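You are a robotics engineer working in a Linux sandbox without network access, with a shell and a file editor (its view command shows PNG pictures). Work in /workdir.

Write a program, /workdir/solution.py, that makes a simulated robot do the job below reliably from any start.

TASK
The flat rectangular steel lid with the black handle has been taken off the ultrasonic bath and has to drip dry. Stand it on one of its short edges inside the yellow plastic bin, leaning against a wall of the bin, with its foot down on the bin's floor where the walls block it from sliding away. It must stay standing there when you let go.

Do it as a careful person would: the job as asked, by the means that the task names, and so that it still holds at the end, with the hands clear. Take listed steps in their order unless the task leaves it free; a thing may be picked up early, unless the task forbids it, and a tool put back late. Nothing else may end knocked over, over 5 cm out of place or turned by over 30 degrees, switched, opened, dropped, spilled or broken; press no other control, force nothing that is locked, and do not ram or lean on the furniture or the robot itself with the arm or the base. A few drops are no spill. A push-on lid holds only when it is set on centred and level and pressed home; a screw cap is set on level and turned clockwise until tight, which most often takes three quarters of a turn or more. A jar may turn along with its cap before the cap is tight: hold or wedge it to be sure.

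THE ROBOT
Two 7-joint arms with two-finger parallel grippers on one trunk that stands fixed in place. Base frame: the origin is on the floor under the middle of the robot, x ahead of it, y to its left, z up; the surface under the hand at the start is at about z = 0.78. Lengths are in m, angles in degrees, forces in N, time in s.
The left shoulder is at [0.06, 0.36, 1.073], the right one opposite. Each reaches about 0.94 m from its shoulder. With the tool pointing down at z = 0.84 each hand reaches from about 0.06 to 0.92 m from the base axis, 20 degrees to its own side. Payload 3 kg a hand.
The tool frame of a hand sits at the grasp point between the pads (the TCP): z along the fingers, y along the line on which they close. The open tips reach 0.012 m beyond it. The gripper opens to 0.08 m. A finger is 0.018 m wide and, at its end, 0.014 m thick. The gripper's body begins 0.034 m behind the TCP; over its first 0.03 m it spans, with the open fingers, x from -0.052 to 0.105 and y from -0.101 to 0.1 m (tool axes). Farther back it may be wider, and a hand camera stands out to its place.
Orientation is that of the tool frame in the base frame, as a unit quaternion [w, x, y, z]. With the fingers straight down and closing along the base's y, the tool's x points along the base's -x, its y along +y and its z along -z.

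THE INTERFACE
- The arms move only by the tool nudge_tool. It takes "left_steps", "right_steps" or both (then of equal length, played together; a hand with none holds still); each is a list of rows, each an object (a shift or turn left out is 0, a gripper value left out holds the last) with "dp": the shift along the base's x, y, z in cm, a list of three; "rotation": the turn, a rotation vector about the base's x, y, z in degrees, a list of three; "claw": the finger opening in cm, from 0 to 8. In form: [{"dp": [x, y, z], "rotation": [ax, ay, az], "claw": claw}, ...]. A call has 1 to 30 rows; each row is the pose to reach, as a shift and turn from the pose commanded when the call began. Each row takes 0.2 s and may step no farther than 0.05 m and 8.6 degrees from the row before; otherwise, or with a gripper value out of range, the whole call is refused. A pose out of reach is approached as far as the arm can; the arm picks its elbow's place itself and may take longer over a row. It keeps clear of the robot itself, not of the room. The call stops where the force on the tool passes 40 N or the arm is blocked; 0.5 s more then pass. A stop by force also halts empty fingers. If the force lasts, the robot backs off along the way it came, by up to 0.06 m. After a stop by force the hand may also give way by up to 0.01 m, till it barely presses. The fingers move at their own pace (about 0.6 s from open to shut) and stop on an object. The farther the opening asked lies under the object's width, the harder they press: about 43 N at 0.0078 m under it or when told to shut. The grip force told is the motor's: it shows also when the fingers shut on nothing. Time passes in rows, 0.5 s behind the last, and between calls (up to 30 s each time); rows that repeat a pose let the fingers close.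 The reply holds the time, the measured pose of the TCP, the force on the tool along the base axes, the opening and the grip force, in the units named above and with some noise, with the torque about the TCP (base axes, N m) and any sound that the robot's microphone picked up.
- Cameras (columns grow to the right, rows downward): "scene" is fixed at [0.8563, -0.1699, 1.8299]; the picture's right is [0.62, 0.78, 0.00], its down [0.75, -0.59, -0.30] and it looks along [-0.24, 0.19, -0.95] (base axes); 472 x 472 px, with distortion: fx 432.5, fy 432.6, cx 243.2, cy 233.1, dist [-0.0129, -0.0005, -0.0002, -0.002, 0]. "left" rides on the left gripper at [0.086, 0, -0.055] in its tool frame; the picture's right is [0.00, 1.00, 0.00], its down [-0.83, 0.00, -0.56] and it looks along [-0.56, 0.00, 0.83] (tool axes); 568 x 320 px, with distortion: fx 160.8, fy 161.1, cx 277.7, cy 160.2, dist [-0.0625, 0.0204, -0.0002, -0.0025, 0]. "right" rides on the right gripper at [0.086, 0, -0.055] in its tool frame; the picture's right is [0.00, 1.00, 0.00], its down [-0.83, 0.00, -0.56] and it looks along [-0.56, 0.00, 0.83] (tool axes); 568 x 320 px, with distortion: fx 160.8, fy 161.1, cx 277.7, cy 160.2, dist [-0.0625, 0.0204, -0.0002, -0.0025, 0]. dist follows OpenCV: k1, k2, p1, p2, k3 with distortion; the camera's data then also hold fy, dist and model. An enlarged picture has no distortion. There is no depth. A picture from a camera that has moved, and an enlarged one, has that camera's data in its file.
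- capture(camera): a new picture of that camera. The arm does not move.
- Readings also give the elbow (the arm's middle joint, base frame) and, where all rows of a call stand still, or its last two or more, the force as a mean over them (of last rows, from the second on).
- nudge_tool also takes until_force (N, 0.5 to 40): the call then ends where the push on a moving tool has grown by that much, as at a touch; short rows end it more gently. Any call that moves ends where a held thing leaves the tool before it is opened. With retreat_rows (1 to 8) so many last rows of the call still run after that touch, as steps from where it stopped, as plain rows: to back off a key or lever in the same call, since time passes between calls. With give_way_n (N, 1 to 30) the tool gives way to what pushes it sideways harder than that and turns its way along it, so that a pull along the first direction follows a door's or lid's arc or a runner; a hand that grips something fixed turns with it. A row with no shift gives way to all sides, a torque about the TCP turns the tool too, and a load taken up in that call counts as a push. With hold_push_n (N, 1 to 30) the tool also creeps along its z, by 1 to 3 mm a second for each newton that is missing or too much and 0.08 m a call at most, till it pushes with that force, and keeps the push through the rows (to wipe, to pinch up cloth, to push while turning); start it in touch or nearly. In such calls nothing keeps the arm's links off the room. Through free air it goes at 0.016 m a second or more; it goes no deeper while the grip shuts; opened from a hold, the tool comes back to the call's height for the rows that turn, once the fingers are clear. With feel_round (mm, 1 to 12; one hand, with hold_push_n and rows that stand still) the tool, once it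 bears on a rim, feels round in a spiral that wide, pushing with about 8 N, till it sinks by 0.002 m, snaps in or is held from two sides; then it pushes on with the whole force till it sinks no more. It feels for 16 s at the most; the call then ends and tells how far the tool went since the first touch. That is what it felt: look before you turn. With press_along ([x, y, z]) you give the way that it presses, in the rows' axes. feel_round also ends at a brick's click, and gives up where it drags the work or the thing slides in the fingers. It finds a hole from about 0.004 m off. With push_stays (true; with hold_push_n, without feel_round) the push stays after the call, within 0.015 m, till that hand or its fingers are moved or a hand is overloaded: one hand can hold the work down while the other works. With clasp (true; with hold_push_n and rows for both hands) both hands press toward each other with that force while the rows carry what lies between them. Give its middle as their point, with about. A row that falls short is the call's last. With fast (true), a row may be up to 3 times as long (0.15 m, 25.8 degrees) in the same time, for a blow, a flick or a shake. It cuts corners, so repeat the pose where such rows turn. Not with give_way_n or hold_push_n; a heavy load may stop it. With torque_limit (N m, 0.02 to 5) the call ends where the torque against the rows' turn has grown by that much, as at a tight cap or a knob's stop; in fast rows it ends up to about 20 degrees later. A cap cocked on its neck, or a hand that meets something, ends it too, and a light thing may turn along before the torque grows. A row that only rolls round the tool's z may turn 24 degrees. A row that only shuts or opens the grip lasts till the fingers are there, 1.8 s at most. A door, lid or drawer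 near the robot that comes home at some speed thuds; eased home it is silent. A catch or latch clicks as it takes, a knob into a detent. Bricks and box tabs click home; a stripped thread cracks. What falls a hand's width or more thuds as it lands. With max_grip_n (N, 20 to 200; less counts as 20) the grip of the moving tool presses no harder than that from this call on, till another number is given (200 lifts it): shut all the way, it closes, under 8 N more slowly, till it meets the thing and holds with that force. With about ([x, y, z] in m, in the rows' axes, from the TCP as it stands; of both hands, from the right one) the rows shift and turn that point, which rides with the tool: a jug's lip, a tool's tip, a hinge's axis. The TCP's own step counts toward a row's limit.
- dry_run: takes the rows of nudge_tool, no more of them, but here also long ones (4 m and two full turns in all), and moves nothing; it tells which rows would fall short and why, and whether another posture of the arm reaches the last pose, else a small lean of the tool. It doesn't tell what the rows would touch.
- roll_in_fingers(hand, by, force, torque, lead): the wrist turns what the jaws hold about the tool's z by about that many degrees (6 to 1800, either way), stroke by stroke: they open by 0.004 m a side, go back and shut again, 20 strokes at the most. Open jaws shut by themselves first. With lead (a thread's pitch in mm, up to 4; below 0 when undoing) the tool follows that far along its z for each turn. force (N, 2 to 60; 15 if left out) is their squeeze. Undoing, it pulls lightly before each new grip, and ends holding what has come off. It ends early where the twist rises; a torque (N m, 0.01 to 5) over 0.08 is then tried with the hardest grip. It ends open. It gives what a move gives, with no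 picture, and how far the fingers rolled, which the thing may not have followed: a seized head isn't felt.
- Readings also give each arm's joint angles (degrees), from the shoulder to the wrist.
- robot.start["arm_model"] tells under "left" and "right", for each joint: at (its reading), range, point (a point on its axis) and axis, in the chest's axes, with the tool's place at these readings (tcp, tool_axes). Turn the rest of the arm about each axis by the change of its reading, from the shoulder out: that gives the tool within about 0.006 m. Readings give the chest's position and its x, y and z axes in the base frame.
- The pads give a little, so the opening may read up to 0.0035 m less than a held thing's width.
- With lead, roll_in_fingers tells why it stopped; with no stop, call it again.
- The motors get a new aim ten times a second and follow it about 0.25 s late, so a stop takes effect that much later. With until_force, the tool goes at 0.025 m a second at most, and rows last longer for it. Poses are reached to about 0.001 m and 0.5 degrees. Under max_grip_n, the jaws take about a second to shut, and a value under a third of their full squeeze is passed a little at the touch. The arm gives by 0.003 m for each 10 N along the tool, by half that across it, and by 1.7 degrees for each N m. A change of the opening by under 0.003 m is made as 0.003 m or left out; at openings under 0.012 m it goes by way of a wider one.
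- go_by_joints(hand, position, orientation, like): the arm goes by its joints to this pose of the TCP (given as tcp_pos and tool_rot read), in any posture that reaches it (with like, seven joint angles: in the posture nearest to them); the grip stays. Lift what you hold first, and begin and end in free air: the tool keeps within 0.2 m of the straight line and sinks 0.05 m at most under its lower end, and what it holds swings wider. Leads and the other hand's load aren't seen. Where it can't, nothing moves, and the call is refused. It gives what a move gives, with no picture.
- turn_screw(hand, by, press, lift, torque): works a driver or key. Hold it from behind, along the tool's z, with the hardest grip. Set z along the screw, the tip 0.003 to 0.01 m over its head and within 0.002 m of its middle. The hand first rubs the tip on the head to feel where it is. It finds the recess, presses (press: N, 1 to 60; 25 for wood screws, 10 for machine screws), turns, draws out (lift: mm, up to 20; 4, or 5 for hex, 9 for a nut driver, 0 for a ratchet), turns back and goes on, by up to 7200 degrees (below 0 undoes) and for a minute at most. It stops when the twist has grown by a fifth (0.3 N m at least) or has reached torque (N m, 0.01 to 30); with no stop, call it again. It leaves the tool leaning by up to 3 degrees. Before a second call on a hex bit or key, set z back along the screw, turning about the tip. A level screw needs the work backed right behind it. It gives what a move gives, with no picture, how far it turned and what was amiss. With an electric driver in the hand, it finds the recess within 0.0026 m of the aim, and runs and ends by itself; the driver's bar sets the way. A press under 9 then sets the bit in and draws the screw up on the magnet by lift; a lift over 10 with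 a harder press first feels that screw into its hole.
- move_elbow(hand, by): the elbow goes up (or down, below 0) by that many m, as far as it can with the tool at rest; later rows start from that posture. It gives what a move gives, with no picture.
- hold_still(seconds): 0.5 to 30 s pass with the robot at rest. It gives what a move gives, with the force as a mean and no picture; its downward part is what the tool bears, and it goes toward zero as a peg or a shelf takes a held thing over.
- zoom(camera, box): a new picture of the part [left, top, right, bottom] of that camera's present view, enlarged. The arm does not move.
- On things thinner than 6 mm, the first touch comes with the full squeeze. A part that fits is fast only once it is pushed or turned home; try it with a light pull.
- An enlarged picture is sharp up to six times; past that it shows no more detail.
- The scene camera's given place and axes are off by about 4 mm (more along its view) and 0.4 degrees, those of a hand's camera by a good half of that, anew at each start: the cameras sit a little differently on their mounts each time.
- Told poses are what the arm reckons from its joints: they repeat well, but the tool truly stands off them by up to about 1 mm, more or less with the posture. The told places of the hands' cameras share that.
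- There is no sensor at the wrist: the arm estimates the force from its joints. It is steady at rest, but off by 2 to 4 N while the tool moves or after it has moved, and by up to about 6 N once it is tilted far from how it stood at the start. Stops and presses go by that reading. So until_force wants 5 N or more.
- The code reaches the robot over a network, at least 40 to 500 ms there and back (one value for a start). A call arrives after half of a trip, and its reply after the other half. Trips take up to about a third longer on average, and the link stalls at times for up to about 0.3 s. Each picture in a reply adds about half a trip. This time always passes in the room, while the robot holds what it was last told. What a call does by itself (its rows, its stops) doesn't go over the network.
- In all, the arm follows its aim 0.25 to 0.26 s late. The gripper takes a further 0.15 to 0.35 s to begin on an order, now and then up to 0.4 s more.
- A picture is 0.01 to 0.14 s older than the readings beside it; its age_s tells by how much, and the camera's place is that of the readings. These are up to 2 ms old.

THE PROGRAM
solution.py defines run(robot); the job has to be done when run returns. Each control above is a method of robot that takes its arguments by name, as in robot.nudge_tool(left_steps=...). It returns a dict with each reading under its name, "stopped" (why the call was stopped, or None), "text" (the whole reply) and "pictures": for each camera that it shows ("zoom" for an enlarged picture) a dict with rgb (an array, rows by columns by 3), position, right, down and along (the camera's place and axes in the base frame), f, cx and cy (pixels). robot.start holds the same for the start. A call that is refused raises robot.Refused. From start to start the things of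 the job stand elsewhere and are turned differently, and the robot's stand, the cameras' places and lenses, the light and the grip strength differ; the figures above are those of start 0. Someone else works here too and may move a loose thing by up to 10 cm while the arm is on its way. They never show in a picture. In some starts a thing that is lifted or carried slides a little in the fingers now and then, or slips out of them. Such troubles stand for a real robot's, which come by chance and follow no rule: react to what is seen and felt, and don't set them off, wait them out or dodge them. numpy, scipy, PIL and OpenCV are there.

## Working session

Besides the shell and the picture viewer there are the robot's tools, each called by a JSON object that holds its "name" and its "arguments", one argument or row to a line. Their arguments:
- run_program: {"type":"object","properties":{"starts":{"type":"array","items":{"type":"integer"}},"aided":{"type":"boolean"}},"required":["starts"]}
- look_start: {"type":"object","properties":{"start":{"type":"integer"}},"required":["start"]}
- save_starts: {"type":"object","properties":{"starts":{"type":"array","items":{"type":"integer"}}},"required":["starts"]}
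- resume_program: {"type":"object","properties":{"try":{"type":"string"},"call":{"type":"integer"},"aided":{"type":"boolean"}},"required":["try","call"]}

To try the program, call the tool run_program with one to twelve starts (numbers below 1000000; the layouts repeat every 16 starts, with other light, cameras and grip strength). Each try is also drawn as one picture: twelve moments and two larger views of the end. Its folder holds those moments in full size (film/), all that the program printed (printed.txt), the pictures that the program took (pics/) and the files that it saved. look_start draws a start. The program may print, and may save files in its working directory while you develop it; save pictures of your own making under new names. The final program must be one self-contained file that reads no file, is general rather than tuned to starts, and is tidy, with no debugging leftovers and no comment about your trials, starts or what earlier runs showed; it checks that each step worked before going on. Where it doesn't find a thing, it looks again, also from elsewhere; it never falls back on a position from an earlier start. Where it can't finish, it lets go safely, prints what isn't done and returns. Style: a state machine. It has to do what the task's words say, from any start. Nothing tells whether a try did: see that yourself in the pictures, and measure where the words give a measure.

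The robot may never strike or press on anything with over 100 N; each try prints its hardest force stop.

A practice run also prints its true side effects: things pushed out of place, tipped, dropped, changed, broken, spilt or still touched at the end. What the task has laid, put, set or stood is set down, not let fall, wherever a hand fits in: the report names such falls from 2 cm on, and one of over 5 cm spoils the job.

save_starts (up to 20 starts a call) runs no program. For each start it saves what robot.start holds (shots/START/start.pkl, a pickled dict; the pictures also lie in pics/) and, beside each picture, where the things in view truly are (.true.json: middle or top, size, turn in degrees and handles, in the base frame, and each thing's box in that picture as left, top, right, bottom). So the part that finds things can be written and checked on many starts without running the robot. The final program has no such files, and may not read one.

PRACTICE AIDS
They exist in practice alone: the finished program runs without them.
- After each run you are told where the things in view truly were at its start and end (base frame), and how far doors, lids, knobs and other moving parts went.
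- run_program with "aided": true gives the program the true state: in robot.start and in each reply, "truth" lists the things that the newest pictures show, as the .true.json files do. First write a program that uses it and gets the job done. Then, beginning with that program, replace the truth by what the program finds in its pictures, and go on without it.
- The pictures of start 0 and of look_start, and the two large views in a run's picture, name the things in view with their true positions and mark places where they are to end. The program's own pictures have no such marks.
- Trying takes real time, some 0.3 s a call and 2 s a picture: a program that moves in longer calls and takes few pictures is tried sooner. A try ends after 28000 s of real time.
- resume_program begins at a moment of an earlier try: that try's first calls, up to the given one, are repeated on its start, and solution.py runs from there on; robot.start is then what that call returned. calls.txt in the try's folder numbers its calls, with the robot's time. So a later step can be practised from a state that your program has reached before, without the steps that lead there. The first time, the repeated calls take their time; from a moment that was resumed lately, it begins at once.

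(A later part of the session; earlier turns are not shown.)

```bash
cd /workdir && cat src/f_robot.py src/g_job.py
```

```text
# ---------------------------------------------------------------- the robot's hands and eyes

class Trouble(Exception):
    """A step did not go as it should."""


# The longest shift and turn of one row.
Pace = namedtuple("Pace", "metres degrees")
FREE, LOADED, CAREFUL, GENTLE = Pace(0.035, 6), Pace(0.025, 5), Pace(0.015, 3), Pace(0.005, 1.5)
FEELING = Pace(0.0015, 0.5)

CAMERAS = ("scene", *HANDS)
TOUCH = 10                     # N
PRESS_DOWN = {"hold_push_n": 10, "press_along": [0, 0, -1]}


class Hands:
    """Moves the arms and keeps their latest readings."""

    def __init__(self, robot):
        self.robot, self.readings = robot, robot.start
        self.arms = {hand: Arm(robot.start, hand) for hand in HANDS}

    def tool(self, hand):
        w, x, y, z = self.readings[f"{hand}_tool_rot"]
        pose = shift(*self.readings[f"{hand}_tcp_pos"])
        pose[:3, :3] = Rotation.from_quat([x, y, z, w]).as_matrix()
        return pose

    def joints(self):
        return {hand: np.radians(self.readings[f"{hand}_joint angles"]) for hand in HANDS}

    def holds(self, hand):
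        return 0.003 < self.readings[f"{hand}_width"] < 0.012

    def is_at(self, hand, goal, metres=0.006, degrees=3):
        distance, angle = apart(self.tool(hand), goal)
        return distance < metres and angle < degrees

    def balls(self):
        """Balls (x, y, z, radius) that cover both arms."""
        found = []
        for hand, joints in self.joints().items():
            fingers = finger_balls(self.readings[f"{hand}_width"])
            found.append(np.column_stack([self.arms[hand].balls(joints[None])[0], BALL_RADII]))
            found.append(np.column_stack([apply(self.tool(hand), fingers[:, :3]), fingers[:, 3]]))
        return np.concatenate(found)

    def wait(self, seconds):
        self.readings = self.robot.hold_still(seconds=seconds)

    def fingers(self, hand, opening):
        self.readings = self.robot.nudge_tool(**{f"{hand}_steps": [{"claw": 100 * opening}] * 2})

    def press(self, hand):
        self.readings = self.robot.nudge_tool(**{f"{hand}_steps": [{}] * 6}, **PRESS_DOWN)

    def drive(self, hand, goal, pace, **options):
        """A straight move that starts and ends softly."""
        tool = self.tool(hand)
        distance, angle = apart(tool, goal)
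        count = min(int(max(distance / pace.metres, angle / pace.degrees)) + 2, 30)
        speeds = np.minimum(np.minimum(np.arange(count), np.arange(count)[::-1]) + 1, 3)
        way, swing = 100 * (goal - tool)[:3, 3], np.degrees(turn_between(tool, goal))
        rows = [{"dp": (part * way).tolist(), "rotation": (part * swing).tolist()}
                for part in np.cumsum(speeds) / speeds.sum()]
        self.readings = self.robot.nudge_tool(**{f"{hand}_steps": rows}, **options)

    def check_arrival(self, hand, goal):
        if self.readings["stopped"] or not self.is_at(hand, goal):
            raise Trouble(f"the {hand} hand did not arrive: {self.readings['stopped'] or 'out of reach'}")

    def move(self, hand, goal, pace, **options):
        """A straight move that has to arrive."""
        self.drive(hand, goal, pace, **options)
        self.check_arrival(hand, goal)

    def swing(self, hand, goal, posture=None):
        """Go through free air by the joints, which fixes the arm's posture at the end."""
        if posture is None:
            posture = self.arms[hand].swing(self.joints()[hand], goal[None]).joints[0]
        x, y, z, w = Rotation.from_matrix(goal[:3, :3]).as_quat().tolist()
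        try:
            self.readings = self.robot.go_by_joints(hand=hand, position=goal[:3, 3].tolist(), orientation=[w, x, y, z],
                                                    like=np.degrees(posture).tolist())
        except self.robot.Refused:
            self.drive(hand, goal, FREE)
        self.check_arrival(hand, goal)

    def go_home(self, hand):
        arm = self.arms[hand]
        if np.degrees(np.abs(self.joints()[hand] - arm.rest)).max() > 8:
            self.swing(hand, arm.parked, arm.rest)

    def withdraw(self, hand):
        """Draw an empty hand back along its fingers, up, and out of the way."""
        if not self.is_at(hand, self.arms[hand].parked, 0.05, 20):
            self.drive(hand, self.tool(hand) @ STAND_OFF, CAREFUL)
            if self.tool(hand)[2, 3] < CLEAR_Z - 0.02:
                self.drive(hand, shift(z=CLEAR_Z - self.tool(hand)[2, 3]) @ self.tool(hand), FREE)
        self.go_home(hand)


class Eyes:
    """Takes pictures, and learns from the hands' cameras how far the scene camera is off."""

    def __init__(self, robot, hands):
        self.robot, self.hands = robot, hands
        self.mounts = dict.fromkeys(HANDS, Mount(np.zeros(3), 0.0018, 0.005))
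        self.mounts["scene"] = Mount(np.zeros(3), 0.004, 0.007)
        self.first_views = {camera: self.view(camera, robot.start["pictures"][camera]) for camera in CAMERAS}
        self.first_tools = {hand: hands.tool(hand) for hand in HANDS}

    def view(self, camera, picture):
        return View(camera, picture, self.hands.balls(), self.mounts[camera])

    def whole(self, camera):
        return self.view(camera, self.robot.capture(camera=camera)["pictures"][camera])

    def close_ups(self, points):
        """From each camera that has these points before it, the part of its picture round them."""
        views = []
        for camera, first in self.first_views.items():
            back = self.first_tools[camera] @ inverse(self.hands.tool(camera)) if camera in HANDS else np.eye(4)
            box = first.box(apply(back, points))
            if box and np.max(np.subtract(box[2:], box[:2]) / first.size) > 0.75:
                views.append(self.whole(camera))
            elif box:
                views.append(self.view(camera, self.robot.zoom(camera=camera, box=box)["pictures"]["zoom"]))
        return views

    def calibrate(self, fit):
        correction = self.mounts["scene"].correction - fit.offsets.get("scene", 0.0)
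        self.mounts["scene"] = Mount(correction, 0.0025, 0.002)


# ---------------------------------------------------------------- the job

# Shifts of the hands from their places of rest, to look from elsewhere.
LOOKOUTS = ({}, {"left": shift(0.08, -0.10, -0.05), "right": shift(0.08, 0.16, -0.03)},
            {"left": shift(0.02, 0.06, 0.03), "right": shift(-0.08, -0.17, 0.03)})
HANDLE_OPENING, PLATE_OPENING = 0.032, 0.055
LIKELY, SURE_HOLD, SURE_BIN, SURE_LID = 0.42, 0.50, 0.55, 0.62     # scores of a fit
PLAUSIBLE, CONVINCING = 0.50, 0.68                                 # the lid's score times its plainness
MOST_RETRIES = 2               # with the lid in a hand, before it is laid back
MOST_SETBACKS = 14             # in all

CORNERS = np.array(list(product((-1, 1), repeat=3)))


def round_lid(lid):
    return apply(lid, CORNERS * (LID_HALF + 0.02))


def round_bin(bin_pose):
    return apply(bin_pose, CORNERS * np.append(BIN_RIM_HALF + 0.015, BIN_HEIGHT / 2) + BIN_HEIGHT / 2 * Z)


def lies_flat(lid):
    return lid[2, 3] < BENCH_Z + 0.008


def stands_in_bin(lid, bin_pose):
    """Does the lid lean, with a short edge on the bin's floor?"""
    foot = apply(inverse(bin_pose) @ lid, LID_POINTS[:3] if slope(lid) > 0 else LID_POINTS[-3:])
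    return (abs(slope(lid)) > 35 and np.all(np.abs(foot[:, 2] - BIN_FLOOR) < 0.014)
            and np.all(np.abs(foot[:, :2]) < BIN_INSIDE + 0.01))


class Job:
    """The state machine.  Each state does one step, checks it, and returns the next state or None."""

    def __init__(self, robot):
        self.hands = Hands(robot)
        self.eyes = Eyes(robot, self.hands)
        self.bin = self.lid = self.bench = self.plan = self.side = None
        self.lay_down = None                   # where the lid last lay flat on the bench
        self.holder = self.hold = None         # the hand that has the lid, and its tool in the lid's frame
        self.setbacks = self.retries = 0

    # States

    def survey(self):
        """Find the bin and the lid, from elsewhere if need be."""
        for lookout in LOOKOUTS:
            self.all_home()
            for hand, step in lookout.items():
                self.hands.drive(hand, step @ self.hands.tool(hand), FREE)
            if self.find_both():
                break
        else:
            raise Trouble("the bin and the lid are not both in sight")
        self.all_home()
        return self.finish if stands_in_bin(self.lid, self.bin) else self.choose

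    def choose(self):
        """Choose the hands' parts, their grips and the wall to lean on."""
        if self.setbacks > MOST_SETBACKS:
            return self.give_up
        self.plan = self.planner().whole_job(self.lid)
        if self.plan is None:
            return self.fetch
        self.lid, self.retries = self.plan.lid, 0
        return self.grasp

    def fetch(self):
        """Pull a lid that lies too far for a grip nearer, with the fingertips on its plate."""
        drag = self.planner().dragging(self.lid) if lies_flat(self.lid) else None
        if drag is None:
            raise Trouble("the arms cannot get the lid from where it lies")
        self.hands.fingers(drag.hand, 0.0)
        self.hands.swing(drag.hand, drag.first @ STAND_OFF)
        self.measure_lying_lid()
        self.hands.drive(drag.hand, drag.first, CAREFUL, until_force=TOUCH)
        self.hands.press(drag.hand)
        pull = shift(*(drag.last - drag.first)[:3, 3])
        self.hands.drive(drag.hand, pull @ self.hands.tool(drag.hand), GENTLE, **PRESS_DOWN)
        self.hands.withdraw(drag.hand)
        self.setbacks += 1
        return self.survey

    def grasp(self):
        """Take the lid by its handle, looking on the way whether it is still there."""
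        hand, grip = self.plan.giver, self.plan.grip
        self.hands.fingers(hand, HANDLE_OPENING)
        self.hands.swing(hand, self.lid @ grip @ STAND_OFF)
        self.eyes.calibrate(self.measure_lying_lid())
        self.hands.move(hand, self.lid @ grip @ STAND_OFF, CAREFUL)
        self.hands.move(hand, self.lid @ grip, CAREFUL, until_force=TOUCH)
        self.measure_lying_lid()
        if not self.hands.is_at(hand, self.lid @ grip, 0.009, 8):
            raise Trouble("the handle is not between the fingers")
        self.take(hand, grip)
        return self.lift

    def lift(self):
        self.bear(lifted(self.lid, self.bin), CAREFUL)
        self.bear(self.plan.meeting, LOADED)
        return self.hand_over

    def hand_over(self):
        self.pass_to(OTHER[self.plan.giver], self.plan.pinch, PLATE_OPENING)
        return self.carry

    def carry(self):
        """Find the bin once more and bring the lid over it."""
        views = [self.eyes.whole(camera) for camera in CAMERAS]
        if not self.find_bin(views, self.held_lid()):
            raise Trouble("the bin is not in sight")
        self.side = self.planner().best_side(self.holder, self.hold)
        if self.side is None:
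            return self.put_back
        self.bear(leaning_way(self.bin, self.side)[0], LOADED)
        return self.lower

    def lower(self):
        """Bring the foot down into the bin and against both walls, measuring the lid and the bin before each move."""
        for stance, pace in ((OVER_BIN, CAREFUL), (LOW_IN_BIN, CAREFUL), (SEATED, GENTLE)):
            self.measure_over_bin()
            self.bear(across_corner(self.bin, self.side, stance), pace, until_force=TOUCH)
        return self.touch_down

    def touch_down(self):
        """Feel for the bin's floor."""
        goal = shift(z=-SEATED.height - 0.014) @ self.hands.tool(self.holder)
        self.hands.drive(self.holder, goal, FEELING, until_force=TOUCH)
        touched = self.hands.readings["stopped"]
        self.measure_over_bin()
        if not (touched and stands_in_bin(self.held_lid(), self.bin)):
            raise Trouble("the lid's foot is not on the bin's floor")
        return self.release

    def release(self):
        self.lid = self.held_lid()
        self.let_go(PLATE_OPENING)
        return self.check

    def check(self):
        """See that the lid stands by itself."""
        self.hands.wait(2)
        views = self.eyes.close_ups(np.concatenate([round_lid(self.lid), round_bin(self.bin)]))
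        lid, bin_fit = fit_lid(views, self.lid, ANYWHERE, self.bin), fit_bin(views, self.bin, self.lid)
        stands = score(lid) > SURE_LID and score(bin_fit) > SURE_BIN and stands_in_bin(lid.pose, bin_fit.pose)
        return self.finish if stands else self.survey

    def finish(self):
        print("Done: the lid stands in the bin.")

    def recover(self):
        """Clear the empty hands away, then go on from where the lid now is."""
        self.hands.wait(1)
        if self.holder and not self.hands.holds(self.holder):
            self.holder = None
        for hand in HANDS:
            if hand != self.holder:
                if self.hands.readings[f"{hand}_width"] < HANDLE_OPENING / 2:
                    self.hands.fingers(hand, HANDLE_OPENING)
                self.hands.withdraw(hand)
        if self.holder is None:
            return self.give_up if self.setbacks > MOST_SETBACKS else self.survey
        self.bear(raised(self.held_lid()), CAREFUL)
        self.bear(self.plan.meeting, LOADED)
        self.retries += 1
        if self.retries > MOST_RETRIES or self.setbacks > MOST_SETBACKS:
            return self.put_back
        return self.hand_over if self.holder == self.plan.giver else self.carry

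    def put_back(self):
        """Lay the lid flat on the bench again, to start afresh."""
        if self.holder != self.plan.giver:
            self.pass_to(self.plan.giver, self.plan.grip, HANDLE_OPENING)
        spots = np.array([self.lay_down, self.lay_down @ END_FOR_END])
        ways = self.planner().travel(self.holder, self.hands.joints()[self.holder], [spots @ self.hold])
        spot = spots[ways.cost.argmin()]
        self.bear(raised(spot), LOADED)
        self.put_down()
        self.setbacks += 1
        return self.survey

    def give_up(self):
        if self.holder:
            self.put_down()
        print("Not done: the lid does not stand in the bin.")

    def after(self, state, trouble):
        """The state that follows on a trouble."""
        print(f"Setback in {state.__name__}: {trouble}")
        self.setbacks += 3 if state in (self.survey, self.fetch) else 1
        if state == self.give_up:
            return print("Not done: the lid does not stand in the bin.")
        return self.give_up if self.setbacks > MOST_SETBACKS + 2 else self.recover

    # Looking

    def planner(self):
        return Planner(self.hands.arms, self.hands.joints(), self.bin, self.bench)

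    def held_lid(self):
        return self.hands.tool(self.holder) @ inverse(self.hold)

    def find_bin(self, views, lid=None, least=SURE_BIN):
        for guess in bin_guesses(views, self.bin):
            fit = max((fit_bin(views, pose, lid) for pose in (guess, guess @ END_FOR_END)), key=score)
            if score(fit) > least:
                self.bin = fit.pose
                return True
        return False

    def find_lid(self, views):
        """Look closely at each place where the lid may be, and take the most convincing one."""
        best, lid = PLAUSIBLE, None
        for guess in lid_guesses(views, self.bin):
            rough = fit_lying_lid(views, guess, self.bin)
            if score(rough) * plainness(views, rough.pose, self.bin) > LIKELY:
                close_ups = self.eyes.close_ups(round_lid(rough.pose))
                fit = fit_lying_lid(close_ups, rough.pose, self.bin)
                belief = score(fit) * plainness(close_ups, fit.pose, self.bin)
                if score(fit) > SURE_LID and belief > best:
                    best, lid = belief, fit.pose
            if best > CONVINCING:
                break
        self.lid = lid
        return lid is not None

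    def find_both(self):
        views = [self.eyes.whole(camera) for camera in CAMERAS]
        if not (self.find_bin(views, least=LIKELY) and self.find_lid(views) and self.find_bin(views, self.lid)):
            return False
        self.bench = Bench(views[0], self.bin, self.lid)
        if self.lay_down is None or lies_flat(self.lid):
            self.lay_down = laid_flat(self.lid)
        return True

    def measure_lying_lid(self):
        fit = fit_lying_lid(self.eyes.close_ups(round_lid(self.lid)), self.lid, self.bin)
        if score(fit) < SURE_LID:
            raise Trouble("the lid is no longer where it lay")
        self.lid = fit.pose
        return fit

    def measure_hold(self, views):
        tool = self.hands.tool(self.holder)
        fit = fit_held_lid(views, tool, self.hold, self.bin)
        if score(fit) < SURE_HOLD:
            raise Trouble("the lid is not seen in the fingers")
        self.hold = inverse(fit.pose) @ tool

    def measure_over_bin(self):
        views = self.eyes.close_ups(np.concatenate([round_lid(self.held_lid()), round_bin(self.bin)]))
        self.measure_hold(views)
        fit = fit_bin(views, self.bin, self.held_lid())
        if score(fit) < SURE_BIN:
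            raise Trouble("the bin is no longer where it stood")
        self.bin = fit.pose

    # Handling

    def all_home(self):
        for hand in HANDS:
            self.hands.go_home(hand)

    def take(self, hand, hold):
        self.hands.fingers(hand, 0.0)
        if not self.hands.holds(hand):
            raise Trouble(f"the {hand} hand did not get hold of the lid")
        self.holder, self.hold = hand, hold

    def bear(self, lid, pace, **options):
        """Move the held lid to a pose."""
        self.hands.move(self.holder, lid @ self.hold, pace, **options)
        if not self.hands.holds(self.holder):
            raise Trouble("the lid has slipped out")

    def pass_to(self, hand, hold, opening):
        """The free hand takes the lid; only then the other lets go and leaves."""
        giver = self.holder
        self.hands.fingers(hand, opening)
        self.measure_hold(self.eyes.close_ups(round_lid(self.held_lid())))
        self.hands.swing(hand, self.held_lid() @ hold @ STAND_OFF)
        self.measure_hold(self.eyes.close_ups(round_lid(self.held_lid())))
        self.hands.move(hand, self.held_lid() @ hold @ STAND_OFF, CAREFUL)
        self.hands.move(hand, self.held_lid() @ hold, CAREFUL, until_force=TOUCH)
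        self.take(hand, hold)
        self.hands.fingers(giver, HANDLE_OPENING)
        self.hands.withdraw(giver)
        if not self.hands.holds(hand):
            raise Trouble("the lid has slipped out")

    def put_down(self):
        """Lower the held lid till it touches, and leave it there."""
        height = apply(self.held_lid(), LID_POINTS)[:, 2].min() - BENCH_Z
        goal = shift(z=-height - 0.002) @ self.hands.tool(self.holder)
        self.hands.drive(self.holder, goal, CAREFUL, until_force=TOUCH)
        self.let_go(HANDLE_OPENING)

    def let_go(self, opening):
        hand, self.holder = self.holder, None
        self.hands.fingers(hand, opening)
        self.hands.withdraw(hand)


def run(robot):
    job = Job(robot)
    state = job.survey
    while state:
        try:
            state = state()
        except (Trouble, robot.Refused) as trouble:
            state = job.after(state, trouble)
```

```bash
cd /workdir && cat src/d_view.py src/e_fit.py
```

```text
# ---------------------------------------------------------------- pictures

# correction: what to add to a camera's told place; metres, radians: how far it may still be off
Mount = namedtuple("Mount", "correction metres radians")


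class View:
    """A picture with its camera, and the balls (x, y, z, radius) of the arms that may hide things in it."""

    def __init__(self, camera, picture, balls, mount):
        self.camera, self.mount = camera, mount
        self.position = np.array(picture["position"], float) + mount.correction
        self.axes = np.array([picture["right"], picture["down"], picture["along"]], float)
        self.focal = np.array([picture["f"], picture.get("fy", picture["f"])], float)
        self.centre = np.array([picture["cx"], picture["cy"]], float) - 0.5
        self.dist = np.array(picture.get("dist", np.zeros(5)), float)
        self.size = np.array(picture["rgb"].shape[1::-1])
        self.balls = balls[np.linalg.norm(balls[:, :3] - self.position, axis=1) > balls[:, 3] + 0.012]
        rgb = cv2.GaussianBlur(np.asarray(picture["rgb"], np.float32), (0, 0), 0.9)
        self.light = np.log(rgb.mean(axis=2) + 12)
        self.yellow = (np.minimum(rgb[..., 0], 1.15 * rgb[..., 1]) - rgb[..., 2]) / (rgb.max(axis=2) + 20)

    def doubt(self, point):
        """How far off a thing at this point may seem, given how the camera sits on its mount."""
        return np.hypot(self.mount.metres, self.mount.radians * np.linalg.norm(point - self.position))

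    def project(self, points):
        local = (points - self.position) @ self.axes.T
        x, y = np.moveaxis(np.clip(local[..., :2] / np.maximum(local[..., 2:], 1e-3), -4, 4), -1, 0)
        k1, k2, p1, p2, k3 = self.dist
        r2 = x * x + y * y
        gain = 1 + r2 * (k1 + r2 * (k2 + r2 * k3))
        return self.centre + self.focal * np.stack([x * gain + 2 * p1 * x * y + p2 * (r2 + 2 * x * x),
                                                    y * gain + p1 * (r2 + 2 * y * y) + 2 * p2 * x * y], axis=-1)

    def rays(self, pixels):
        flat = (np.reshape(pixels, (-1, 1, 2)) - self.centre) / self.focal
        flat = cv2.undistortPoints(flat, np.eye(3), self.dist).reshape(-1, 2)
        return unit(np.column_stack([flat, np.ones(len(flat))]) @ self.axes)

    def at_height(self, rays, height):
        return self.position + rays * ((height - self.position[2]) / np.minimum(rays[..., 2], -1e-3))[..., None]

    def sample(self, image, pixels):
        return ndimage.map_coordinates(image, [pixels[..., 1], pixels[..., 0]], order=1, mode="nearest")

    def frames(self, points):
        pixels = self.project(points)
        ahead = (points - self.position) @ self.axes[2] > 0.02
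        return ahead & np.all((pixels > 3) & (pixels < self.size - 4), axis=-1)

    def sees(self, points):
        """Which points lie in the picture and not behind an arm."""
        rays = points - self.position
        length = np.linalg.norm(rays, axis=-1, keepdims=True)
        centres = self.balls[:, :3] - self.position
        along = (rays / length) @ centres.T
        hidden = (along > 0) & (along < length) & (dot(centres, centres) - along ** 2 < self.balls[:, 3] ** 2)
        return self.frames(points) & ~hidden.any(axis=-1)

    def crossing(self, points, frame, axis, level):
        """Where the lines of sight to the points pass a plane of the frame, and whether they do."""
        back = inverse(frame)
        ends, eye = apply(back, points), apply(back, self.position[None])[0]
        part = (level - eye[axis]) / (ends[..., axis] - eye[axis] + 1e-12)
        return eye + part[..., None] * (ends - eye), (part > 0) & (part < 1)

    def behind_lid(self, points, lid, margin=0.006):
        hidden = np.zeros(points.shape[:-1], bool)
        for face in (1, -1):
            spot, passes = self.crossing(points, lid, 2, face * (LID_HALF[2] + margin / 4))
            hidden |= passes & np.all(np.abs(spot[..., :2]) < LID_HALF[:2] + margin, axis=-1)
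        return hidden

    def behind_bin(self, points, bin_pose):
        hidden = np.zeros(points.shape[:-1], bool)
        for axis, sign in product((0, 1), (1, -1)):
            spot, passes = self.crossing(points, bin_pose, axis, sign * BIN_RIM_HALF[axis])
            top = BIN_LIP if (axis, sign) == (1, -1) else BIN_HEIGHT
            hidden |= passes & (np.abs(spot[..., 1 - axis]) < BIN_RIM_HALF[1 - axis]) & (spot[..., 2] < top + 0.003)
        return hidden

    def box(self, points):
        """The part of the picture round these points, or None if there is too little of it."""
        pixels = self.project(points)
        low = np.clip(pixels.min(axis=0), 0, self.size).astype(int)
        high = np.clip(pixels.max(axis=0), 0, self.size).astype(int)
        return [*map(int, low), *map(int, high)] if (high - low).min() > 24 else None


class Bench:
    """The bench from above: where its front edge runs, and how far it is to the nearest other thing."""

    CELL = 0.004
    LOW, HIGH = np.array([0.40, -0.70]), np.array([1.20, 0.70])

    def __init__(self, view, bin_pose, lid):
        x, y = np.meshgrid(*map(np.arange, self.LOW, self.HIGH, [self.CELL] * 2), indexing="ij")
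        points = np.stack([x, y, np.full(x.shape, BENCH_Z)], axis=-1)
        seen = view.sees(points) & ~view.behind_lid(points, lid)
        seen &= ~view.behind_bin(points, bin_pose)
        seen &= box_distance(apply(inverse(bin_pose), points)[..., :2], BIN_RIM_HALF) > 0
        seen = ndimage.binary_erosion(seen, iterations=4)
        light = view.sample(view.light, view.project(points))
        step = np.abs(ndimage.gaussian_filter(light, (0.8, 3), order=(1, 0)))
        line = (np.minimum(step, 0.02) * seen).sum(axis=1) / (seen.sum(axis=1) + 30)
        front = x[:, 0] < min(bin_pose[0, 3], lid[0, 3]) - 0.02
        self.edge = x[np.argmax(ndimage.uniform_filter1d(line, 3) * front), 0]
        things = (ndimage.gaussian_gradient_magnitude(light, 1) > 0.09) & seen & (x > self.edge + 0.02)
        things = ndimage.binary_opening(ndimage.binary_closing(things, iterations=3))
        tall = things & (x > self.edge + LOW_DEPTH)
        self.maps = np.stack([ndimage.distance_transform_edt(~marked) * self.CELL if marked.any() else np.ones(x.shape)
                              for marked in (things, tall)], axis=-1)

    def distances(self, points):
        """Level distances to the nearest thing, and to the nearest one that may be tall."""
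        cells = np.clip(np.rint((points[..., :2] - self.LOW) / self.CELL).astype(int), 0,
                        np.array(self.maps.shape[:2]) - 1)
        return np.moveaxis(self.maps[cells[..., 0], cells[..., 1]], -1, 0)

    def gap(self, points):
        anything, tall = self.distances(points)
        return np.minimum(np.hypot(anything, np.maximum(points[..., 2] - LOW_THINGS_Z, 0)), tall)


# ---------------------------------------------------------------- finding the bin and the lid

# Points along edges of a thing as one camera sees them; out points across the edge, off the thing.
# part names what they belong to, and contrast how they show: "yellow", "dark" or "any".
Edges = namedtuple("Edges", "part contrast points along out")
# match: for each part, the share of its points in sight that lie on an edge of the picture
# offsets: for each camera, how far from the fitted pose the thing seems to it
Fit = namedtuple("Fit", "pose match offsets")

# How far a fit may move a frame: along its x, y, z in m and about them in radians.
ON_BENCH = np.array([0.03, 0.03, 1e-5, 1e-5, 1e-5, 0.3])
IN_FINGERS = np.array([0.012, 0.0015, 0.012, 0.025, 0.15, 0.025])
ANYWHERE = np.array([0.02, 0.02, 0.02, 0.2, 0.2, 0.2])

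# How the lid may have moved in the tool's frame.
SMALL_SLIPS = [turn(Y, angle) for angle in (6, -6, 13, -13)] + [shift(0.012), shift(-0.012), shift(z=0.012)]
LARGE_SLIPS = [turn(Y, angle) for angle in (21, -21, 30, -30)] + [shift(0.026), shift(-0.026)]

ON_EDGE = 0.0018               # m
# The change from pixel to pixel at which an edge counts half.
FAINT = {"yellow": 0.02, "dark": 0.033, "any": 0.008}


def along_line(first, last, count):
    parts = (np.arange(count)[:, None] + 1) / (count + 1)
    return first + parts * (last - first), np.tile(unit(last - first), (count, 1))


def bin_edge_table():
    """The bin's edges: points, directions, and the normals of the two faces that meet there."""
    rows = []
    for axis, sign in product((0, 1), (1, -1)):
        normal, sideways = sign * np.eye(3)[axis], np.eye(3)[1 - axis]
        rim, base = np.append(BIN_RIM_HALF, 0), np.append(BIN_BASE_HALF, 0)
        top = BIN_LIP if (axis, sign) == (1, -1) else BIN_HEIGHT
        wall = unit(normal - Z * (rim - base)[axis] / BIN_HEIGHT)
        count = 14 if axis == 0 else 9
        for half, height, face in ((base + (rim - base) * top / BIN_HEIGHT, top, Z), (base, 0, -Z)):
            points, along = along_line(half * (normal - sideways) + height * Z,
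                                       half * (normal + sideways) + height * Z, count)
            rows += [(p, a, wall, face) for p, a in zip(points, along)]
        if axis == 0:
            for end in (Y, -Y):
                points, along = along_line(base * (normal + end), rim * (normal + end) + BIN_HEIGHT * Z, 6)
                rows += [(p, a, wall, end) for p, a in zip(points, along)]
    return [np.array(column) for column in zip(*rows)]


def handle_curve():
    """Points and directions along the middle of the handle."""
    bar = along_line(np.array([-BAR_HALF + 0.004, 0, BAR_HEIGHT]), np.array([BAR_HALF - 0.004, 0, BAR_HEIGHT]), 11)
    points, along = list(bar[0]), list(bar[1])
    for end in (1, -1):
        for angle in np.radians([30, 60, 90]):
            spoke = np.array([end * np.sin(angle), 0, np.cos(angle)])
            points.append(np.array([end * (BAR_HALF - BAR_BEND), 0, BAR_HEIGHT - BAR_BEND]) + BAR_BEND * spoke)
            along.append(np.cross(spoke, Y))
        points.append(np.array([end * BAR_HALF, 0, 0.009]))
        along.append(Z)
    return np.array(points), np.array(along)


def plate_edge_table():
    """The plate's edges: points, directions, and the normals of the two faces that meet there."""
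    half, rows = LID_HALF - LID_BEVEL, []
    for axis, count in enumerate((13, 9, 1)):
        direction, first, second = np.roll(np.eye(3), -axis, axis=0)
        for one, other in product((first, -first), (second, -second)):
            points, along = along_line(half * (one + other - direction), half * (one + other + direction), count)
            rows += [(p, a, one, other) for p, a in zip(points, along)]
    return [np.array(column) for column in zip(*rows)]


BIN_EDGES, PLATE_EDGES = bin_edge_table(), plate_edge_table()
HANDLE_POINTS, HANDLE_ALONG = handle_curve()
PLATE_RIM = np.array([(x, y, 0) for x, y in product(np.linspace(-1, 1, 9), np.linspace(-1, 1, 7))
                      if max(abs(x), abs(y)) == 1]) * LID_HALF
PLATE_FACE = np.array([(x, y, 1) for x, y in product(np.linspace(-0.88, 0.88, 13), np.linspace(-0.8, 0.8, 9))
                       if max(abs(x), abs(y)) > 0.55]) * LID_HALF


def rotate(pose, vectors):
    return vectors @ np.swapaxes(pose[..., :3, :3], -1, -2)


def bin_outline(view, poses):
    """For one pose or many: edge points, directions, ways out, and which lie on the outline."""
    points = apply(poses, BIN_EDGES[0])
    along, first, second = (rotate(poses, vectors) for vectors in BIN_EDGES[1:])
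    sight = view.position - points
    out = unit(np.cross(along, sight))
    out *= np.sign(dot(out, first + second))[..., None]
    return points, along, out, dot(first, sight) * dot(second, sight) < 0


def bin_edges(view, pose, lid):
    points, along, out, keep = bin_outline(view, pose)
    keep &= view.sees(points)
    if lid is not None:
        keep &= ~view.behind_lid(points, lid)
    sides = np.abs(BIN_EDGES[1][:, 1]) > 0.5
    return [Edges(part, "yellow", points[keep], along[keep], out[keep])
            for part, keep in (("sides", keep & sides), ("ends", keep & ~sides))]


def plate_edges(eye):
    """The plate's edges that show from this point, in the lid's frame."""
    points, along, first, second = PLATE_EDGES
    sight = unit(eye - points)
    out = np.cross(along, sight)
    shows = (np.maximum(dot(first, sight), dot(second, sight)) > 0.1) & (np.linalg.norm(out, axis=1) > 0.25)
    sides = np.abs(along[:, 0]) > 0.5
    return [Edges(part, "any", points[keep], along[keep], unit(out[keep]))
            for part, keep in (("sides", shows & sides), ("ends", shows & ~sides))]


def handle_edges(eye):
    """The outline of the handle from this point, in the lid's frame: its flanks and its two ends."""
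    sight = unit(eye - HANDLE_POINTS)
    out = np.cross(HANDLE_ALONG, sight)
    keep = np.linalg.norm(out, axis=1) > 0.5
    out = np.concatenate([unit(out[keep]), -unit(out[keep])])
    flanks = np.tile(HANDLE_POINTS[keep], (2, 1)) + BAR_RADIUS * out
    tips, ways = [], []
    for end in (X, -X):
        way = unit(end - sight[5] * (end @ sight[5]))
        last = np.argmax(-sight @ way / (sight @ sight[5]))
        for aside in (-0.5, 0.0, 0.5):
            ways.append(unit(way - sight[last] * (way @ sight[last]) + aside * np.cross(way, sight[last])))
            tips.append(HANDLE_POINTS[last] + BAR_RADIUS * ways[-1])
    tips, ways = np.array(tips), np.array(ways)
    return [Edges("handle", "dark", flanks, np.tile(HANDLE_ALONG[keep], (2, 1)), out),
            Edges("ends", "dark", tips, 0.3 * unit(np.cross(ways, eye - tips)), ways)]


def lid_edges(view, pose, bin_pose):
    eye = apply(inverse(pose), view.position[None])[0]
    edges = []
    for part, contrast, points, along, out in plate_edges(eye) + handle_edges(eye):
        points = apply(pose, points)
        keep = view.sees(points)
        if contrast == "dark":
            keep &= ~view.behind_lid(points, pose, 0.0)
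        if bin_pose is not None:
            keep &= ~view.behind_bin(points, bin_pose)
        edges.append(Edges(part, contrast, points[keep], rotate(pose, along)[keep], rotate(pose, out)[keep]))
    return edges


def edge_marks(view, edges, reach):
    """Search the picture across each edge point.

    Gives the offsets in m and the strengths of the likeliest edges, and the size of a pixel there.
    """
    pixels = view.project(edges.points)
    across = (view.project(edges.points + 1e-4 * edges.out) - pixels) / 1e-4
    lengthwise = (view.project(edges.points + 1e-4 * edges.along) - pixels) / 1e-4
    offsets = np.linspace(-reach, reach, 2 * int(reach / 0.0005) + 1)
    spread = np.linspace(-1, 1, 7) * (0.002 if edges.contrast == "dark" else 0.005)
    spots = (pixels[:, None, None] + offsets[:, None, None] * across[:, None, None]
             + spread[:, None] * lengthwise[:, None, None])
    profile = view.sample(view.yellow if edges.contrast == "yellow" else view.light, spots).mean(axis=2)
    pixel = 1 / np.linalg.norm(across, axis=1)
    width = max(np.median(pixel) / 0.0005, 1.0)
    rise = ndimage.gaussian_filter1d(profile, 0.6 * width, axis=1, order=1, mode="nearest") * width
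    rise = {"yellow": -rise, "dark": rise, "any": np.abs(rise)}[edges.contrast] / FAINT[edges.contrast]
    peaks = np.where((rise == ndimage.maximum_filter1d(rise, 5, axis=1)) & (rise > 0), rise, 0)
    peaks[:, [0, -1]] = 0
    best = np.argsort(-peaks, axis=1)[:, :4]
    peaks = np.take_along_axis(peaks, best, axis=1)
    return offsets[best], peaks ** 2 / (1 + peaks ** 2) * np.sqrt(peaks / (peaks[:, :1] + 1e-9)), pixel


def moved(pose, change):
    step = shift(*change[:3])
    step[:3, :3] = Rotation.from_rotvec(change[3:6]).as_matrix()
    return pose @ step


def fit_edges(views, edges_of, pose, freedom, reaches=(0.016, 0.008, 0.005)):
    """Move a frame till a thing's edges lie on edges of the pictures; each camera may be a little off."""
    freedom = np.concatenate([freedom, np.repeat([view.doubt(pose[:3, 3]) for view in views], 3)])
    total, match = np.zeros(len(freedom)), {}
    for reach in reaches:
        found = []
        for index, view in enumerate(views):
            seeming = shift(*total[6:].reshape(-1, 3)[index]) @ pose
            for edges in edges_of(view, seeming):
                if len(edges.points):
                    out = edges.out @ pose[:3, :3]
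                    slopes = np.hstack([out, np.cross(apply(inverse(seeming), edges.points), out),
                                        np.kron(np.eye(len(views))[index], edges.out)])
                    found.append((np.full(len(out), edges.part), slopes, *edge_marks(view, edges, reach)))
        if not found:
            return Fit(pose, {}, {})
        parts, slopes, offsets, strengths, pixel = map(np.concatenate, zip(*found))
        change = np.zeros(len(freedom))
        for blur in np.geomspace(reach / 2, max(reach / 6, 0.001), 8):
            weights = strengths * np.exp(-0.5 * ((offsets - (slopes @ change)[:, None]) / blur) ** 2)
            weights /= (weights.sum(axis=1, keepdims=True) + 0.15) * (0.002 ** 2 + pixel[:, None] ** 2)
            change = np.linalg.solve(slopes.T @ (weights.sum(axis=1)[:, None] * slopes) + np.diag(freedom ** -2.0),
                                     slopes.T @ dot(weights, offsets) - total / freedom ** 2)
        pose, total = moved(pose, change), total + change
        near = np.abs(offsets - (slopes @ change)[:, None]) < ON_EDGE + 0.7 * pixel[:, None]
        hits = (strengths * near).max(axis=1)
        match = {part: (hits[parts == part].sum() + 1) / ((parts == part).sum() + 2) * len(hits) / (len(hits) + 4)
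                 for part in set(parts)}
    return Fit(pose, match, dict(zip((view.camera for view in views), total[6:].reshape(-1, 3))))


def score(fit):
    """From 0 to 1; a thing scores well only if all its parts in sight do."""
    return np.prod(list(fit.match.values())) ** (1 / len(fit.match)) if fit.match else 0.0


def plainness(views, lid, bin_pose):
    """The share of the plate's face in sight that shows no edges, as it should."""
    points = apply(lid, PLATE_FACE)
    around = points[:, None] + 0.005 * rotate(lid, np.array([X, -X, Y, -Y]))
    plain = [False]
    for view in views:
        seen = view.sees(points) & ~view.behind_bin(points, bin_pose)
        plain.extend(np.ptp(view.sample(view.light, view.project(around)), axis=1)[seen] < 0.12)
    return np.mean(plain)


def fit_bin(views, pose, lid=None):
    return fit_edges(views, lambda view, pose: bin_edges(view, pose, lid), pose, ON_BENCH)


def fit_lid(views, pose, freedom, bin_pose=None):
    return fit_edges(views, lambda view, pose: lid_edges(view, pose, bin_pose), pose, freedom)


def fit_lying_lid(views, pose, bin_pose):
    """The lid where it lies: flat on the bench, unless another pose fits clearly better."""
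    free = fit_lid(views, pose, ANYWHERE, bin_pose)
    flat = fit_lid(views, laid_flat(free.pose), ON_BENCH, bin_pose)
    return flat if score(flat) > score(free) - 0.06 else free


def fit_held_lid(views, tool, hold, bin_pose):
    """The lid in the fingers, where it may have slid or swung about the line on which they close."""
    lid = inverse(hold)

    def fit_from(slip):
        return fit_edges(views, lambda view, pose: lid_edges(view, pose @ lid, bin_pose), tool @ slip, IN_FINGERS)

    unmoved = fit_from(np.eye(4))
    best = max(map(fit_from, SMALL_SLIPS), key=score)
    if max(score(best), score(unmoved)) < 0.65:
        best = max(best, *map(fit_from, LARGE_SLIPS), key=score)
    best = unmoved if score(unmoved) > score(best) - 0.03 else best
    return best._replace(pose=best.pose @ lid)


def within_reach(points):
    return (np.abs(points[..., 0] - 0.80) < 0.32) & (np.abs(points[..., 1]) < 0.62)


def search_bin(view):
    """The best fit of the bin to the large yellow patches of a picture, or None."""
    labels, count = ndimage.label(ndimage.binary_opening(view.yellow > 0.28, iterations=2))
    sizes = ndimage.sum_labels(np.ones(labels.shape), labels, np.arange(1, count + 1))
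    fits = []
    for label in np.argsort(-sizes)[:3] + 1:
        middle = view.at_height(view.rays(np.argwhere(labels == label).mean(axis=0)[::-1]), BENCH_Z + 0.07)[0]
        area = sizes[label - 1] * np.sum((middle - view.position) ** 2) / view.focal.prod()
        if area < 0.006 or not within_reach(middle):
            continue
        steps = np.arange(-0.048, 0.049, 0.012)
        places = np.array([shift(middle[0] + x, middle[1] + y, BENCH_Z) for x, y in product(steps, steps)])
        poses = (places[:, None] @ np.array([turn(Z, yaw) for yaw in range(0, 360, 6)])).reshape(-1, 4, 4)
        points, _, out, outline = bin_outline(view, poses)
        inner, outer = (view.sample(view.yellow, view.project(points + way * 0.008 * out)) > 0.28 for way in (-1, 1))
        cover = (outline & inner & ~outer).sum(axis=1) / outline.sum(axis=1)
        for pose in poses[np.argsort(-cover)[:4]]:
            fits += [fit_bin([view], pose), fit_bin([view], pose @ END_FOR_END)]
    return max(fits, key=score, default=None)


def dark_bars(view):
    """Rays to the two ends of each dark streak that could be the handle."""
    depth = (view.position[2] - BENCH_Z) / max(-view.axes[2, 2], 0.5)
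    size = int(0.014 * view.focal[0] / depth) * 2 + 5
    disc = cv2.getStructuringElement(cv2.MORPH_ELLIPSE, (size, size))
    hollow = cv2.morphologyEx(view.light, cv2.MORPH_BLACKHAT, disc)
    bars = []
    for level in (0.3, 0.55):
        labels, _ = ndimage.label(hollow > level, np.ones((3, 3)))
        for label, part in enumerate(ndimage.find_objects(labels), 1):
            pixels = (np.argwhere(labels[part] == label) + [part[0].start, part[1].start])[:, ::-1].astype(float)
            if len(pixels) < 20:
                continue
            middle = pixels.mean(axis=0)
            axis = np.linalg.eigh(np.cov(pixels.T))[1][:, 1]
            extent = (pixels - middle) @ axis
            rays = view.rays(middle + np.outer([extent.min(), extent.max()], axis))
            ends = view.at_height(rays, BENCH_Z + 0.05)
            if 0.04 < np.linalg.norm(ends[1] - ends[0]) < 0.14 and within_reach(ends).all() and view.sees(ends).any():
                bars.append(rays)
    return bars


def lids_under_bar(view, rays, heights, pitches, rolls):
    """Poses of the lid that would show its handle's bar along these rays."""
    grid = np.meshgrid(heights, np.radians(pitches), np.radians(rolls))
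    heights, pitches, rolls = (part.ravel()[:, None] for part in grid)
    middle = view.at_height(unit(rays.sum(axis=0))[None], heights[:, 0])
    normal = unit(np.cross(*rays))
    level = unit(np.cross(normal, Z))
    x = np.cos(pitches) * level + np.sin(pitches) * np.cross(level, normal)
    y = unit(np.cross(Z, x))
    y = np.cos(rolls) * y + np.sin(rolls) * np.cross(x, y)
    poses = np.tile(np.eye(4), (len(x), 1, 1))
    poses[:, :3] = np.stack([x, y, np.cross(x, y), middle - (BAR_HEIGHT - 0.002) * np.cross(x, y)], axis=-1)
    return poses


def lid_likeness(views, poses):
    """A quick score for many poses: a dark handle on a lighter ground, and edges round the plate."""
    likeness, count = np.zeros(len(poses)), np.full(len(poses), 0.3)
    handle = apply(poses, HANDLE_POINTS)
    rim = apply(poses, PLATE_RIM)
    for view in views:
        out = unit(np.cross(rotate(poses, HANDLE_ALONG), view.position - handle))
        light = [view.sample(view.light, view.project(handle + way * out)) for way in (0, 0.011, -0.011)]
        dark = np.clip(np.minimum(light[1], light[2]) - light[0], 0, 0.6).mean(axis=1) / 0.6
        steep = ndimage.maximum_filter(ndimage.gaussian_gradient_magnitude(view.light, 1), 3)
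        edged = np.minimum(view.sample(steep, view.project(rim)) / 0.03, 1).mean(axis=1)
        seen = view.sees(handle[:, 5]) & (dot(poses[:, :3, 2], view.position - poses[:, :3, 3]) > 0)
        likeness += seen * (dark + 0.7 * edged)
        count += seen
    return likeness / count


def search_flat_lid(view, bin_pose):
    """The best fit of the lid lying on the bench, or None."""
    height = BENCH_Z + LID_HALF[2] + BAR_HEIGHT - 0.002
    poses = [lids_under_bar(view, rays, [height], [0], [0])[0] for rays in dark_bars(view)]
    best = np.argsort(-lid_likeness([view], np.array(poses)))[:6] if poses else []
    return max((fit_lid([view], poses[i], ON_BENCH, bin_pose) for i in best), key=score, default=None)


def search_standing_lid(views, bin_pose):
    """The best fit of the lid leaning in the bin."""
    poses = [across_corner(bin_pose, corner, stance) for corner, stance in product(BIN_CORNERS, (STANDING, SLID_DOWN))]
    return max((fit_lid(views, pose, ANYWHERE, bin_pose) for pose in poses), key=score)


def search_tilted_lid(views, bin_pose):
    """The best fit of the lid lying anyhow with its handle in sight, or None."""
    guesses = []
    for view in views:
        for rays in dark_bars(view):
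            poses = lids_under_bar(view, rays, np.arange(0.80, 0.97, 0.01), range(-60, 61, 10), range(-60, 61, 12))
            lowest = apply(poses, LID_POINTS)[..., 2].min(axis=1)
            poses = poses[(lowest > BENCH_Z - 0.012) & (lowest < BENCH_Z + BIN_HEIGHT + 0.012)]
            scores = lid_likeness(views, poses)
            guesses += [(scores[i], poses[i]) for i in np.argsort(-scores)[:6]]
    guesses.sort(key=lambda guess: -guess[0])
    return max((fit_lid(views, pose, ANYWHERE, bin_pose) for _, pose in guesses[:18]), key=score, default=None)


def bin_guesses(views, last):
    """Poses at which the bin may stand, the cheapest to find first."""
    if last is not None:
        yield last
    yield from (fit.pose for fit in map(search_bin, views) if fit)


def lid_guesses(views, bin_pose):
    """Poses at which the lid may lie, the cheapest to find first."""
    yield from (fit.pose for fit in (search_flat_lid(view, bin_pose) for view in views) if fit)
    yield search_standing_lid(views, bin_pose).pose
    yield from (fit.pose for fit in [search_tilted_lid(views, bin_pose)] if fit)
```

```bash
cd /workdir && cat dev/harness.py dev/force_watch.py dev/summ.py dev/ed.py dev/t_plan.py; ls runs | tail -20; ls dev
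```

```text
# ======== dev harness
import pickle, sys, time, traceback
class Proxy:
    def __init__(s,robot):
        s._r=robot; s.start=robot.start; s.Refused=robot.Refused; s.log=[('start',{},robot.start)]; s.T={}; s.cases=[]; s.upd(robot.start); s.clock=0
    def upd(s,r):
        t=r.get('truth')
        if t:
            for o in (t['things'] if isinstance(t,dict) else t): s.T[o['name']]=o
    def __getattr__(s,name):
        def f(**kw):
            r=getattr(s._r,name)(**kw); s.log.append((name,kw,r)); s.upd(r)
            if 'clock' in r:
                s.clock=r['clock']
                extra=[l for l in r['text'].split('\n') if l.strip() and not l.startswith(('left','right','clock','chest','stop','hardest'))]
                hs=[h for h in HANDS if h+'_steps' in kw or kw.get('hand')==h]
                print(f'  #{len(s.log)-1} {name} t={s.clock}',*[f"{h} n={len(kw.get(h+'_steps',[]))} p={r[h+'_tcp_pos']} F={r[h+'_force']} w={r[h+'_width']} g={r[h+'_grasp_force']} q={np.round(r[h+'_joint angles']).astype(int).tolist()}" for h in hs],('like '+str(np.round(np.subtract(r[kw['hand']+'_joint angles'],kw['like'])).astype(int).tolist()) if 'like' in kw else ''),f"ey={r['left_elbow'][1]:.3f}" if 'left' in hs else '',r['stopped'] or '',*extra)
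            return r
        return f
def _instrument(P):
    G=globals(); np.set_printoptions(precision=1,suppress=True,linewidth=200)
    def wrap(name,thing):
        f=G[name]
        def g(views,*a,**k):
            if G.get('_depth'): return f(views,*a,**k)
            G['_depth']=1
            try: r=f(views,*a,**k)
            finally: G['_depth']=0
            T=P.T.get(thing); e=''
            if len(views)>1: P.cases.append(dict(name=name,n=len(P.log)-1,views=[(v.camera,v.index,v.balls,tuple(v.mount)) for v in views],args=a,pose=r.pose,T=dict(P.T)))
            if T:
                c=apply(r.pose,np.array([[0,0,.0125 if thing=='bath lid' else .0625]]))[0]
                e=f"ERR {1000*(c-T['centre'])} {(heading(r.pose)-T['yaw']+90)%180-90:.1f}"
            d=''
            if name=='fit_held_lid':
                c=inverse(a[0])@r.pose@a[1]; d=f'slid {1000*c[:3,3]} {np.degrees(turn_between(np.eye(4),c))}'
            if len(views)>1: print(f"    #{len(P.log)-1} {name} {''.join(v.camera[0] for v in views)} {score(r):.2f}",'/'.join(f'{r.match[k]:.2f}' for k in sorted(r.match)),np.round(r.pose[:3,3],3).tolist(),f'hd {heading(r.pose):.0f} sl {slope(r.pose):.1f}',d,e)
            return r
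        G[name]=g
    for n in ('fit_lying_lid','fit_held_lid','fit_lid'): wrap(n,'bath lid')
    wrap('fit_bin','parts bin')
    f0=Eyes.view
    def view(self,camera,picture):
        v=f0(self,camera,picture); v.index=len(P.log)-1; return v
    Eyes.view=view
    def st(name):
        f=getattr(Job,name)
        def g(self):
            print('STATE',name); t=time.process_time(); r=f(self)
            if name=='choose' and self.plan:
                p=self.plan; print(f"  PLAN {p.giver} cost {p.cost:.2f} gripz {np.round(p.grip[:3,2],2).tolist()} meet {np.round(p.meeting[:3,3],2).tolist()} yaw {heading(p.meeting):.0f} pinch {np.round(p.pinch[:2,3],3).tolist()} dir {np.round(p.pinch[:2,2],2).tolist()} edge {self.bench.edge:.3f} cpu {time.process_time()-t:.1f}")
            return r
        g.__name__=name; setattr(Job,name,g)
    for n in 'survey choose fetch grasp lift hand_over carry lower touch_down release check recover put_back give_up'.split(): st(n)
_run=run
def run(robot):
    real=sys.stdout; sys.stdout=out=open('out.txt','w',buffering=1)
    P=Proxy(robot); _instrument(P)
    try: _run(P)
    except Exception: traceback.print_exc(file=out)
    finally:
        sys.stdout=real; out.close(); pickle.dump(P.log,open('log.pkl','wb')); pickle.dump(P.cases,open('cases.pkl','wb'))
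        print(*[l.strip()[:90] for l in open('out.txt') if l.startswith(('Setback','Done','Not done','Traceback'))],sep=' | ')

_check=Job.check; _init=Job.__init__; _release=Job.release
def _rel(self,tag):
    P=self.hands.robot; P.capture(camera='scene'); L,B=P.T['bath lid'],P.T['parts bin']
    c=apply(inverse(shift(*B['centre'][:2],0.78)@turn(Z,B['yaw'])),np.array([L['centre']]))[0]
    w=apply(inverse(self.bin)@across_corner(self.bin,self.side,STANDING),np.array([[0,0,.0125]]))[0]
    print('WATCH',tag,self.side,'tilt',L['tilt'],'yaw',(L['yaw']-B['yaw']+90)%180-90,'c',np.round(1000*c).tolist(),'want',np.round(1000*w).tolist(),'bin',B['centre'][:2],B['yaw'],B['tilt'],'foot',L['foot_top_z'][0])
def release(self):
    _rel(self,'held'); return _release(self)
def check(self):
    _rel(self,'free'); r=_check(self); self.hands.wait(10); _rel(self,'later'); return r
def init(self,robot):
    global SKEW
    k=int(round(robot.start['left_tcp_pos'][0]*1e4)); SKEW=SKEWS[k%len(SKEWS)]; _init(self,robot)
Job.check=check; Job.release=release
import sys,glob,re
for d in sorted(glob.glob('/workdir/runs/'+sys.argv[1])):
    t=open(d+'/out.txt').read(); L=t.split('\n')
    ey=max(map(float,re.findall(r'ey=([\d.]+)',t)))
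    def sc(name): 
        v=[float(x) for x in re.findall(name+r' \w+ ([\d.]+)',t)]; return v
    st=None; S={}
    for l in L:
        if l.startswith('STATE'): st=l.split()[1]
        m=re.search(r'(fit_\w+) \w+ ([\d.]+)',l)
        if m and st not in('survey','carry'): S.setdefault(m[1][4:8],[]).append(float(m[2]))
    slid=[np for np in re.findall(r'slid \[([^\]]*)\] \[([^\]]*)\]',t)]
    ms=max([max(abs(float(x)) for x in a.split()) for a,b in slid],default=0); mr=max([max(abs(float(x)) for x in b.split()) for a,b in slid],default=0)
    F=max(sum(float(x)**2 for x in f.split(','))**.5 for f in re.findall(r'F=\[([^\]]*)\]',t))
    g=re.findall(r'w=0.00[5-9]\d* g=([\d.]+)',t)
    print(d.split('/')[-1],f'ey {ey:.3f} F {F:.0f} g {g[0] if g else None} slid {ms:.0f}mm {mr:.0f}deg',{k:min(v) for k,v in S.items()},re.findall(r'PLAN (\w)\w+ cost ([\d.]+)',t),'LEANT' if 'leant' in t else '','STOP' if 'force stop' in t else '','FETCH' if 'fetch' in t else '')
def sub(f,a,b):
    f='/workdir/src/'+f if not f.startswith('dev/') else '/workdir/'+f
    s=open(f).read(); assert s.count(a)==1,(f,s.count(a),a); open(f,'w').write(s.replace(a,b))
def between(f,a,b,new):
    f='/workdir/src/'+f
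    s=open(f).read(); i=s.index(a); j=s.index(b,i); open(f,'w').write(s[:i]+new+s[j:])
import sys,time; sys.path.insert(0,'/workdir/dev')
from t_vis import *
def describe(p):
    if p is None: return None
    g=p.grip; pin=p.pinch
    return f"{p.giver} cost {p.cost:.2f} gripz {np.round(g[:3,2],2).tolist()} meet {np.round(p.meeting[:3,3],2).tolist()} yaw {heading(p.meeting):.0f} pinch at {np.round(pin[:2,3],3).tolist()} dir {np.round(pin[:2,2],2).tolist()}"
def setup(i):
    s=start(i); T=truth(i); arms={h:Arm(s,h) for h in HANDS}
    J={h:arms[h].rest for h in HANDS}
    L=T['bath lid']; B=T['parts bin']
    lid=shift(*L['centre'][:2],0.783)@turn(Z,L['yaw']); b=shift(*B['centre'][:2],0.78)@turn(Z,B['yaw'])
    be=Bench(mk('scene',s['pictures']['scene'],balls_of(arms,{h:s[h+'_joint angles'] for h in HANDS})),b,lid)
    return Planner(arms,J,b,be),lid,b,be
if __name__=='__main__':
  for i in map(int,sys.argv[1:]):
    pl,lid,b,be=setup(i)
    t=time.time(); p=pl.whole_job(lid)
    print(i,f'{time.time()-t:.1f}s edge {be.edge:.2f} bin',np.round(b[:2,3],2).tolist(),'lid',np.round(lid[:2,3],2).tolist(),describe(p),flush=True)
021_start104696
021_start20480
021_start215961
021_start31745
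021_start327226
021_start438491
021_start47106
021_start58371
021_start69636
021_start70901
021_start82166
021_start93431
022_start11
022_start13
022_start2
022_start4
023_start11
023_start13
023_start2
023_start4
aided1.py
aided2.py
cases.py
common.py
draw.py
ed.py
exp_base.py
force_drag.py
force_drop.py
force_fault.py
force_rim.py
force_watch.py
harness.py
lib.py
replay.py
slip.py
solution_v2_41deg.py
statics.py
summ.py
t_bias.py
t_cover.py
t_elbow.py
t_log.py
t_model.py
t_plain.py
t_plan.py
t_score.py
t_slips.py
t_vis.py
t_where.py
unused.py
```

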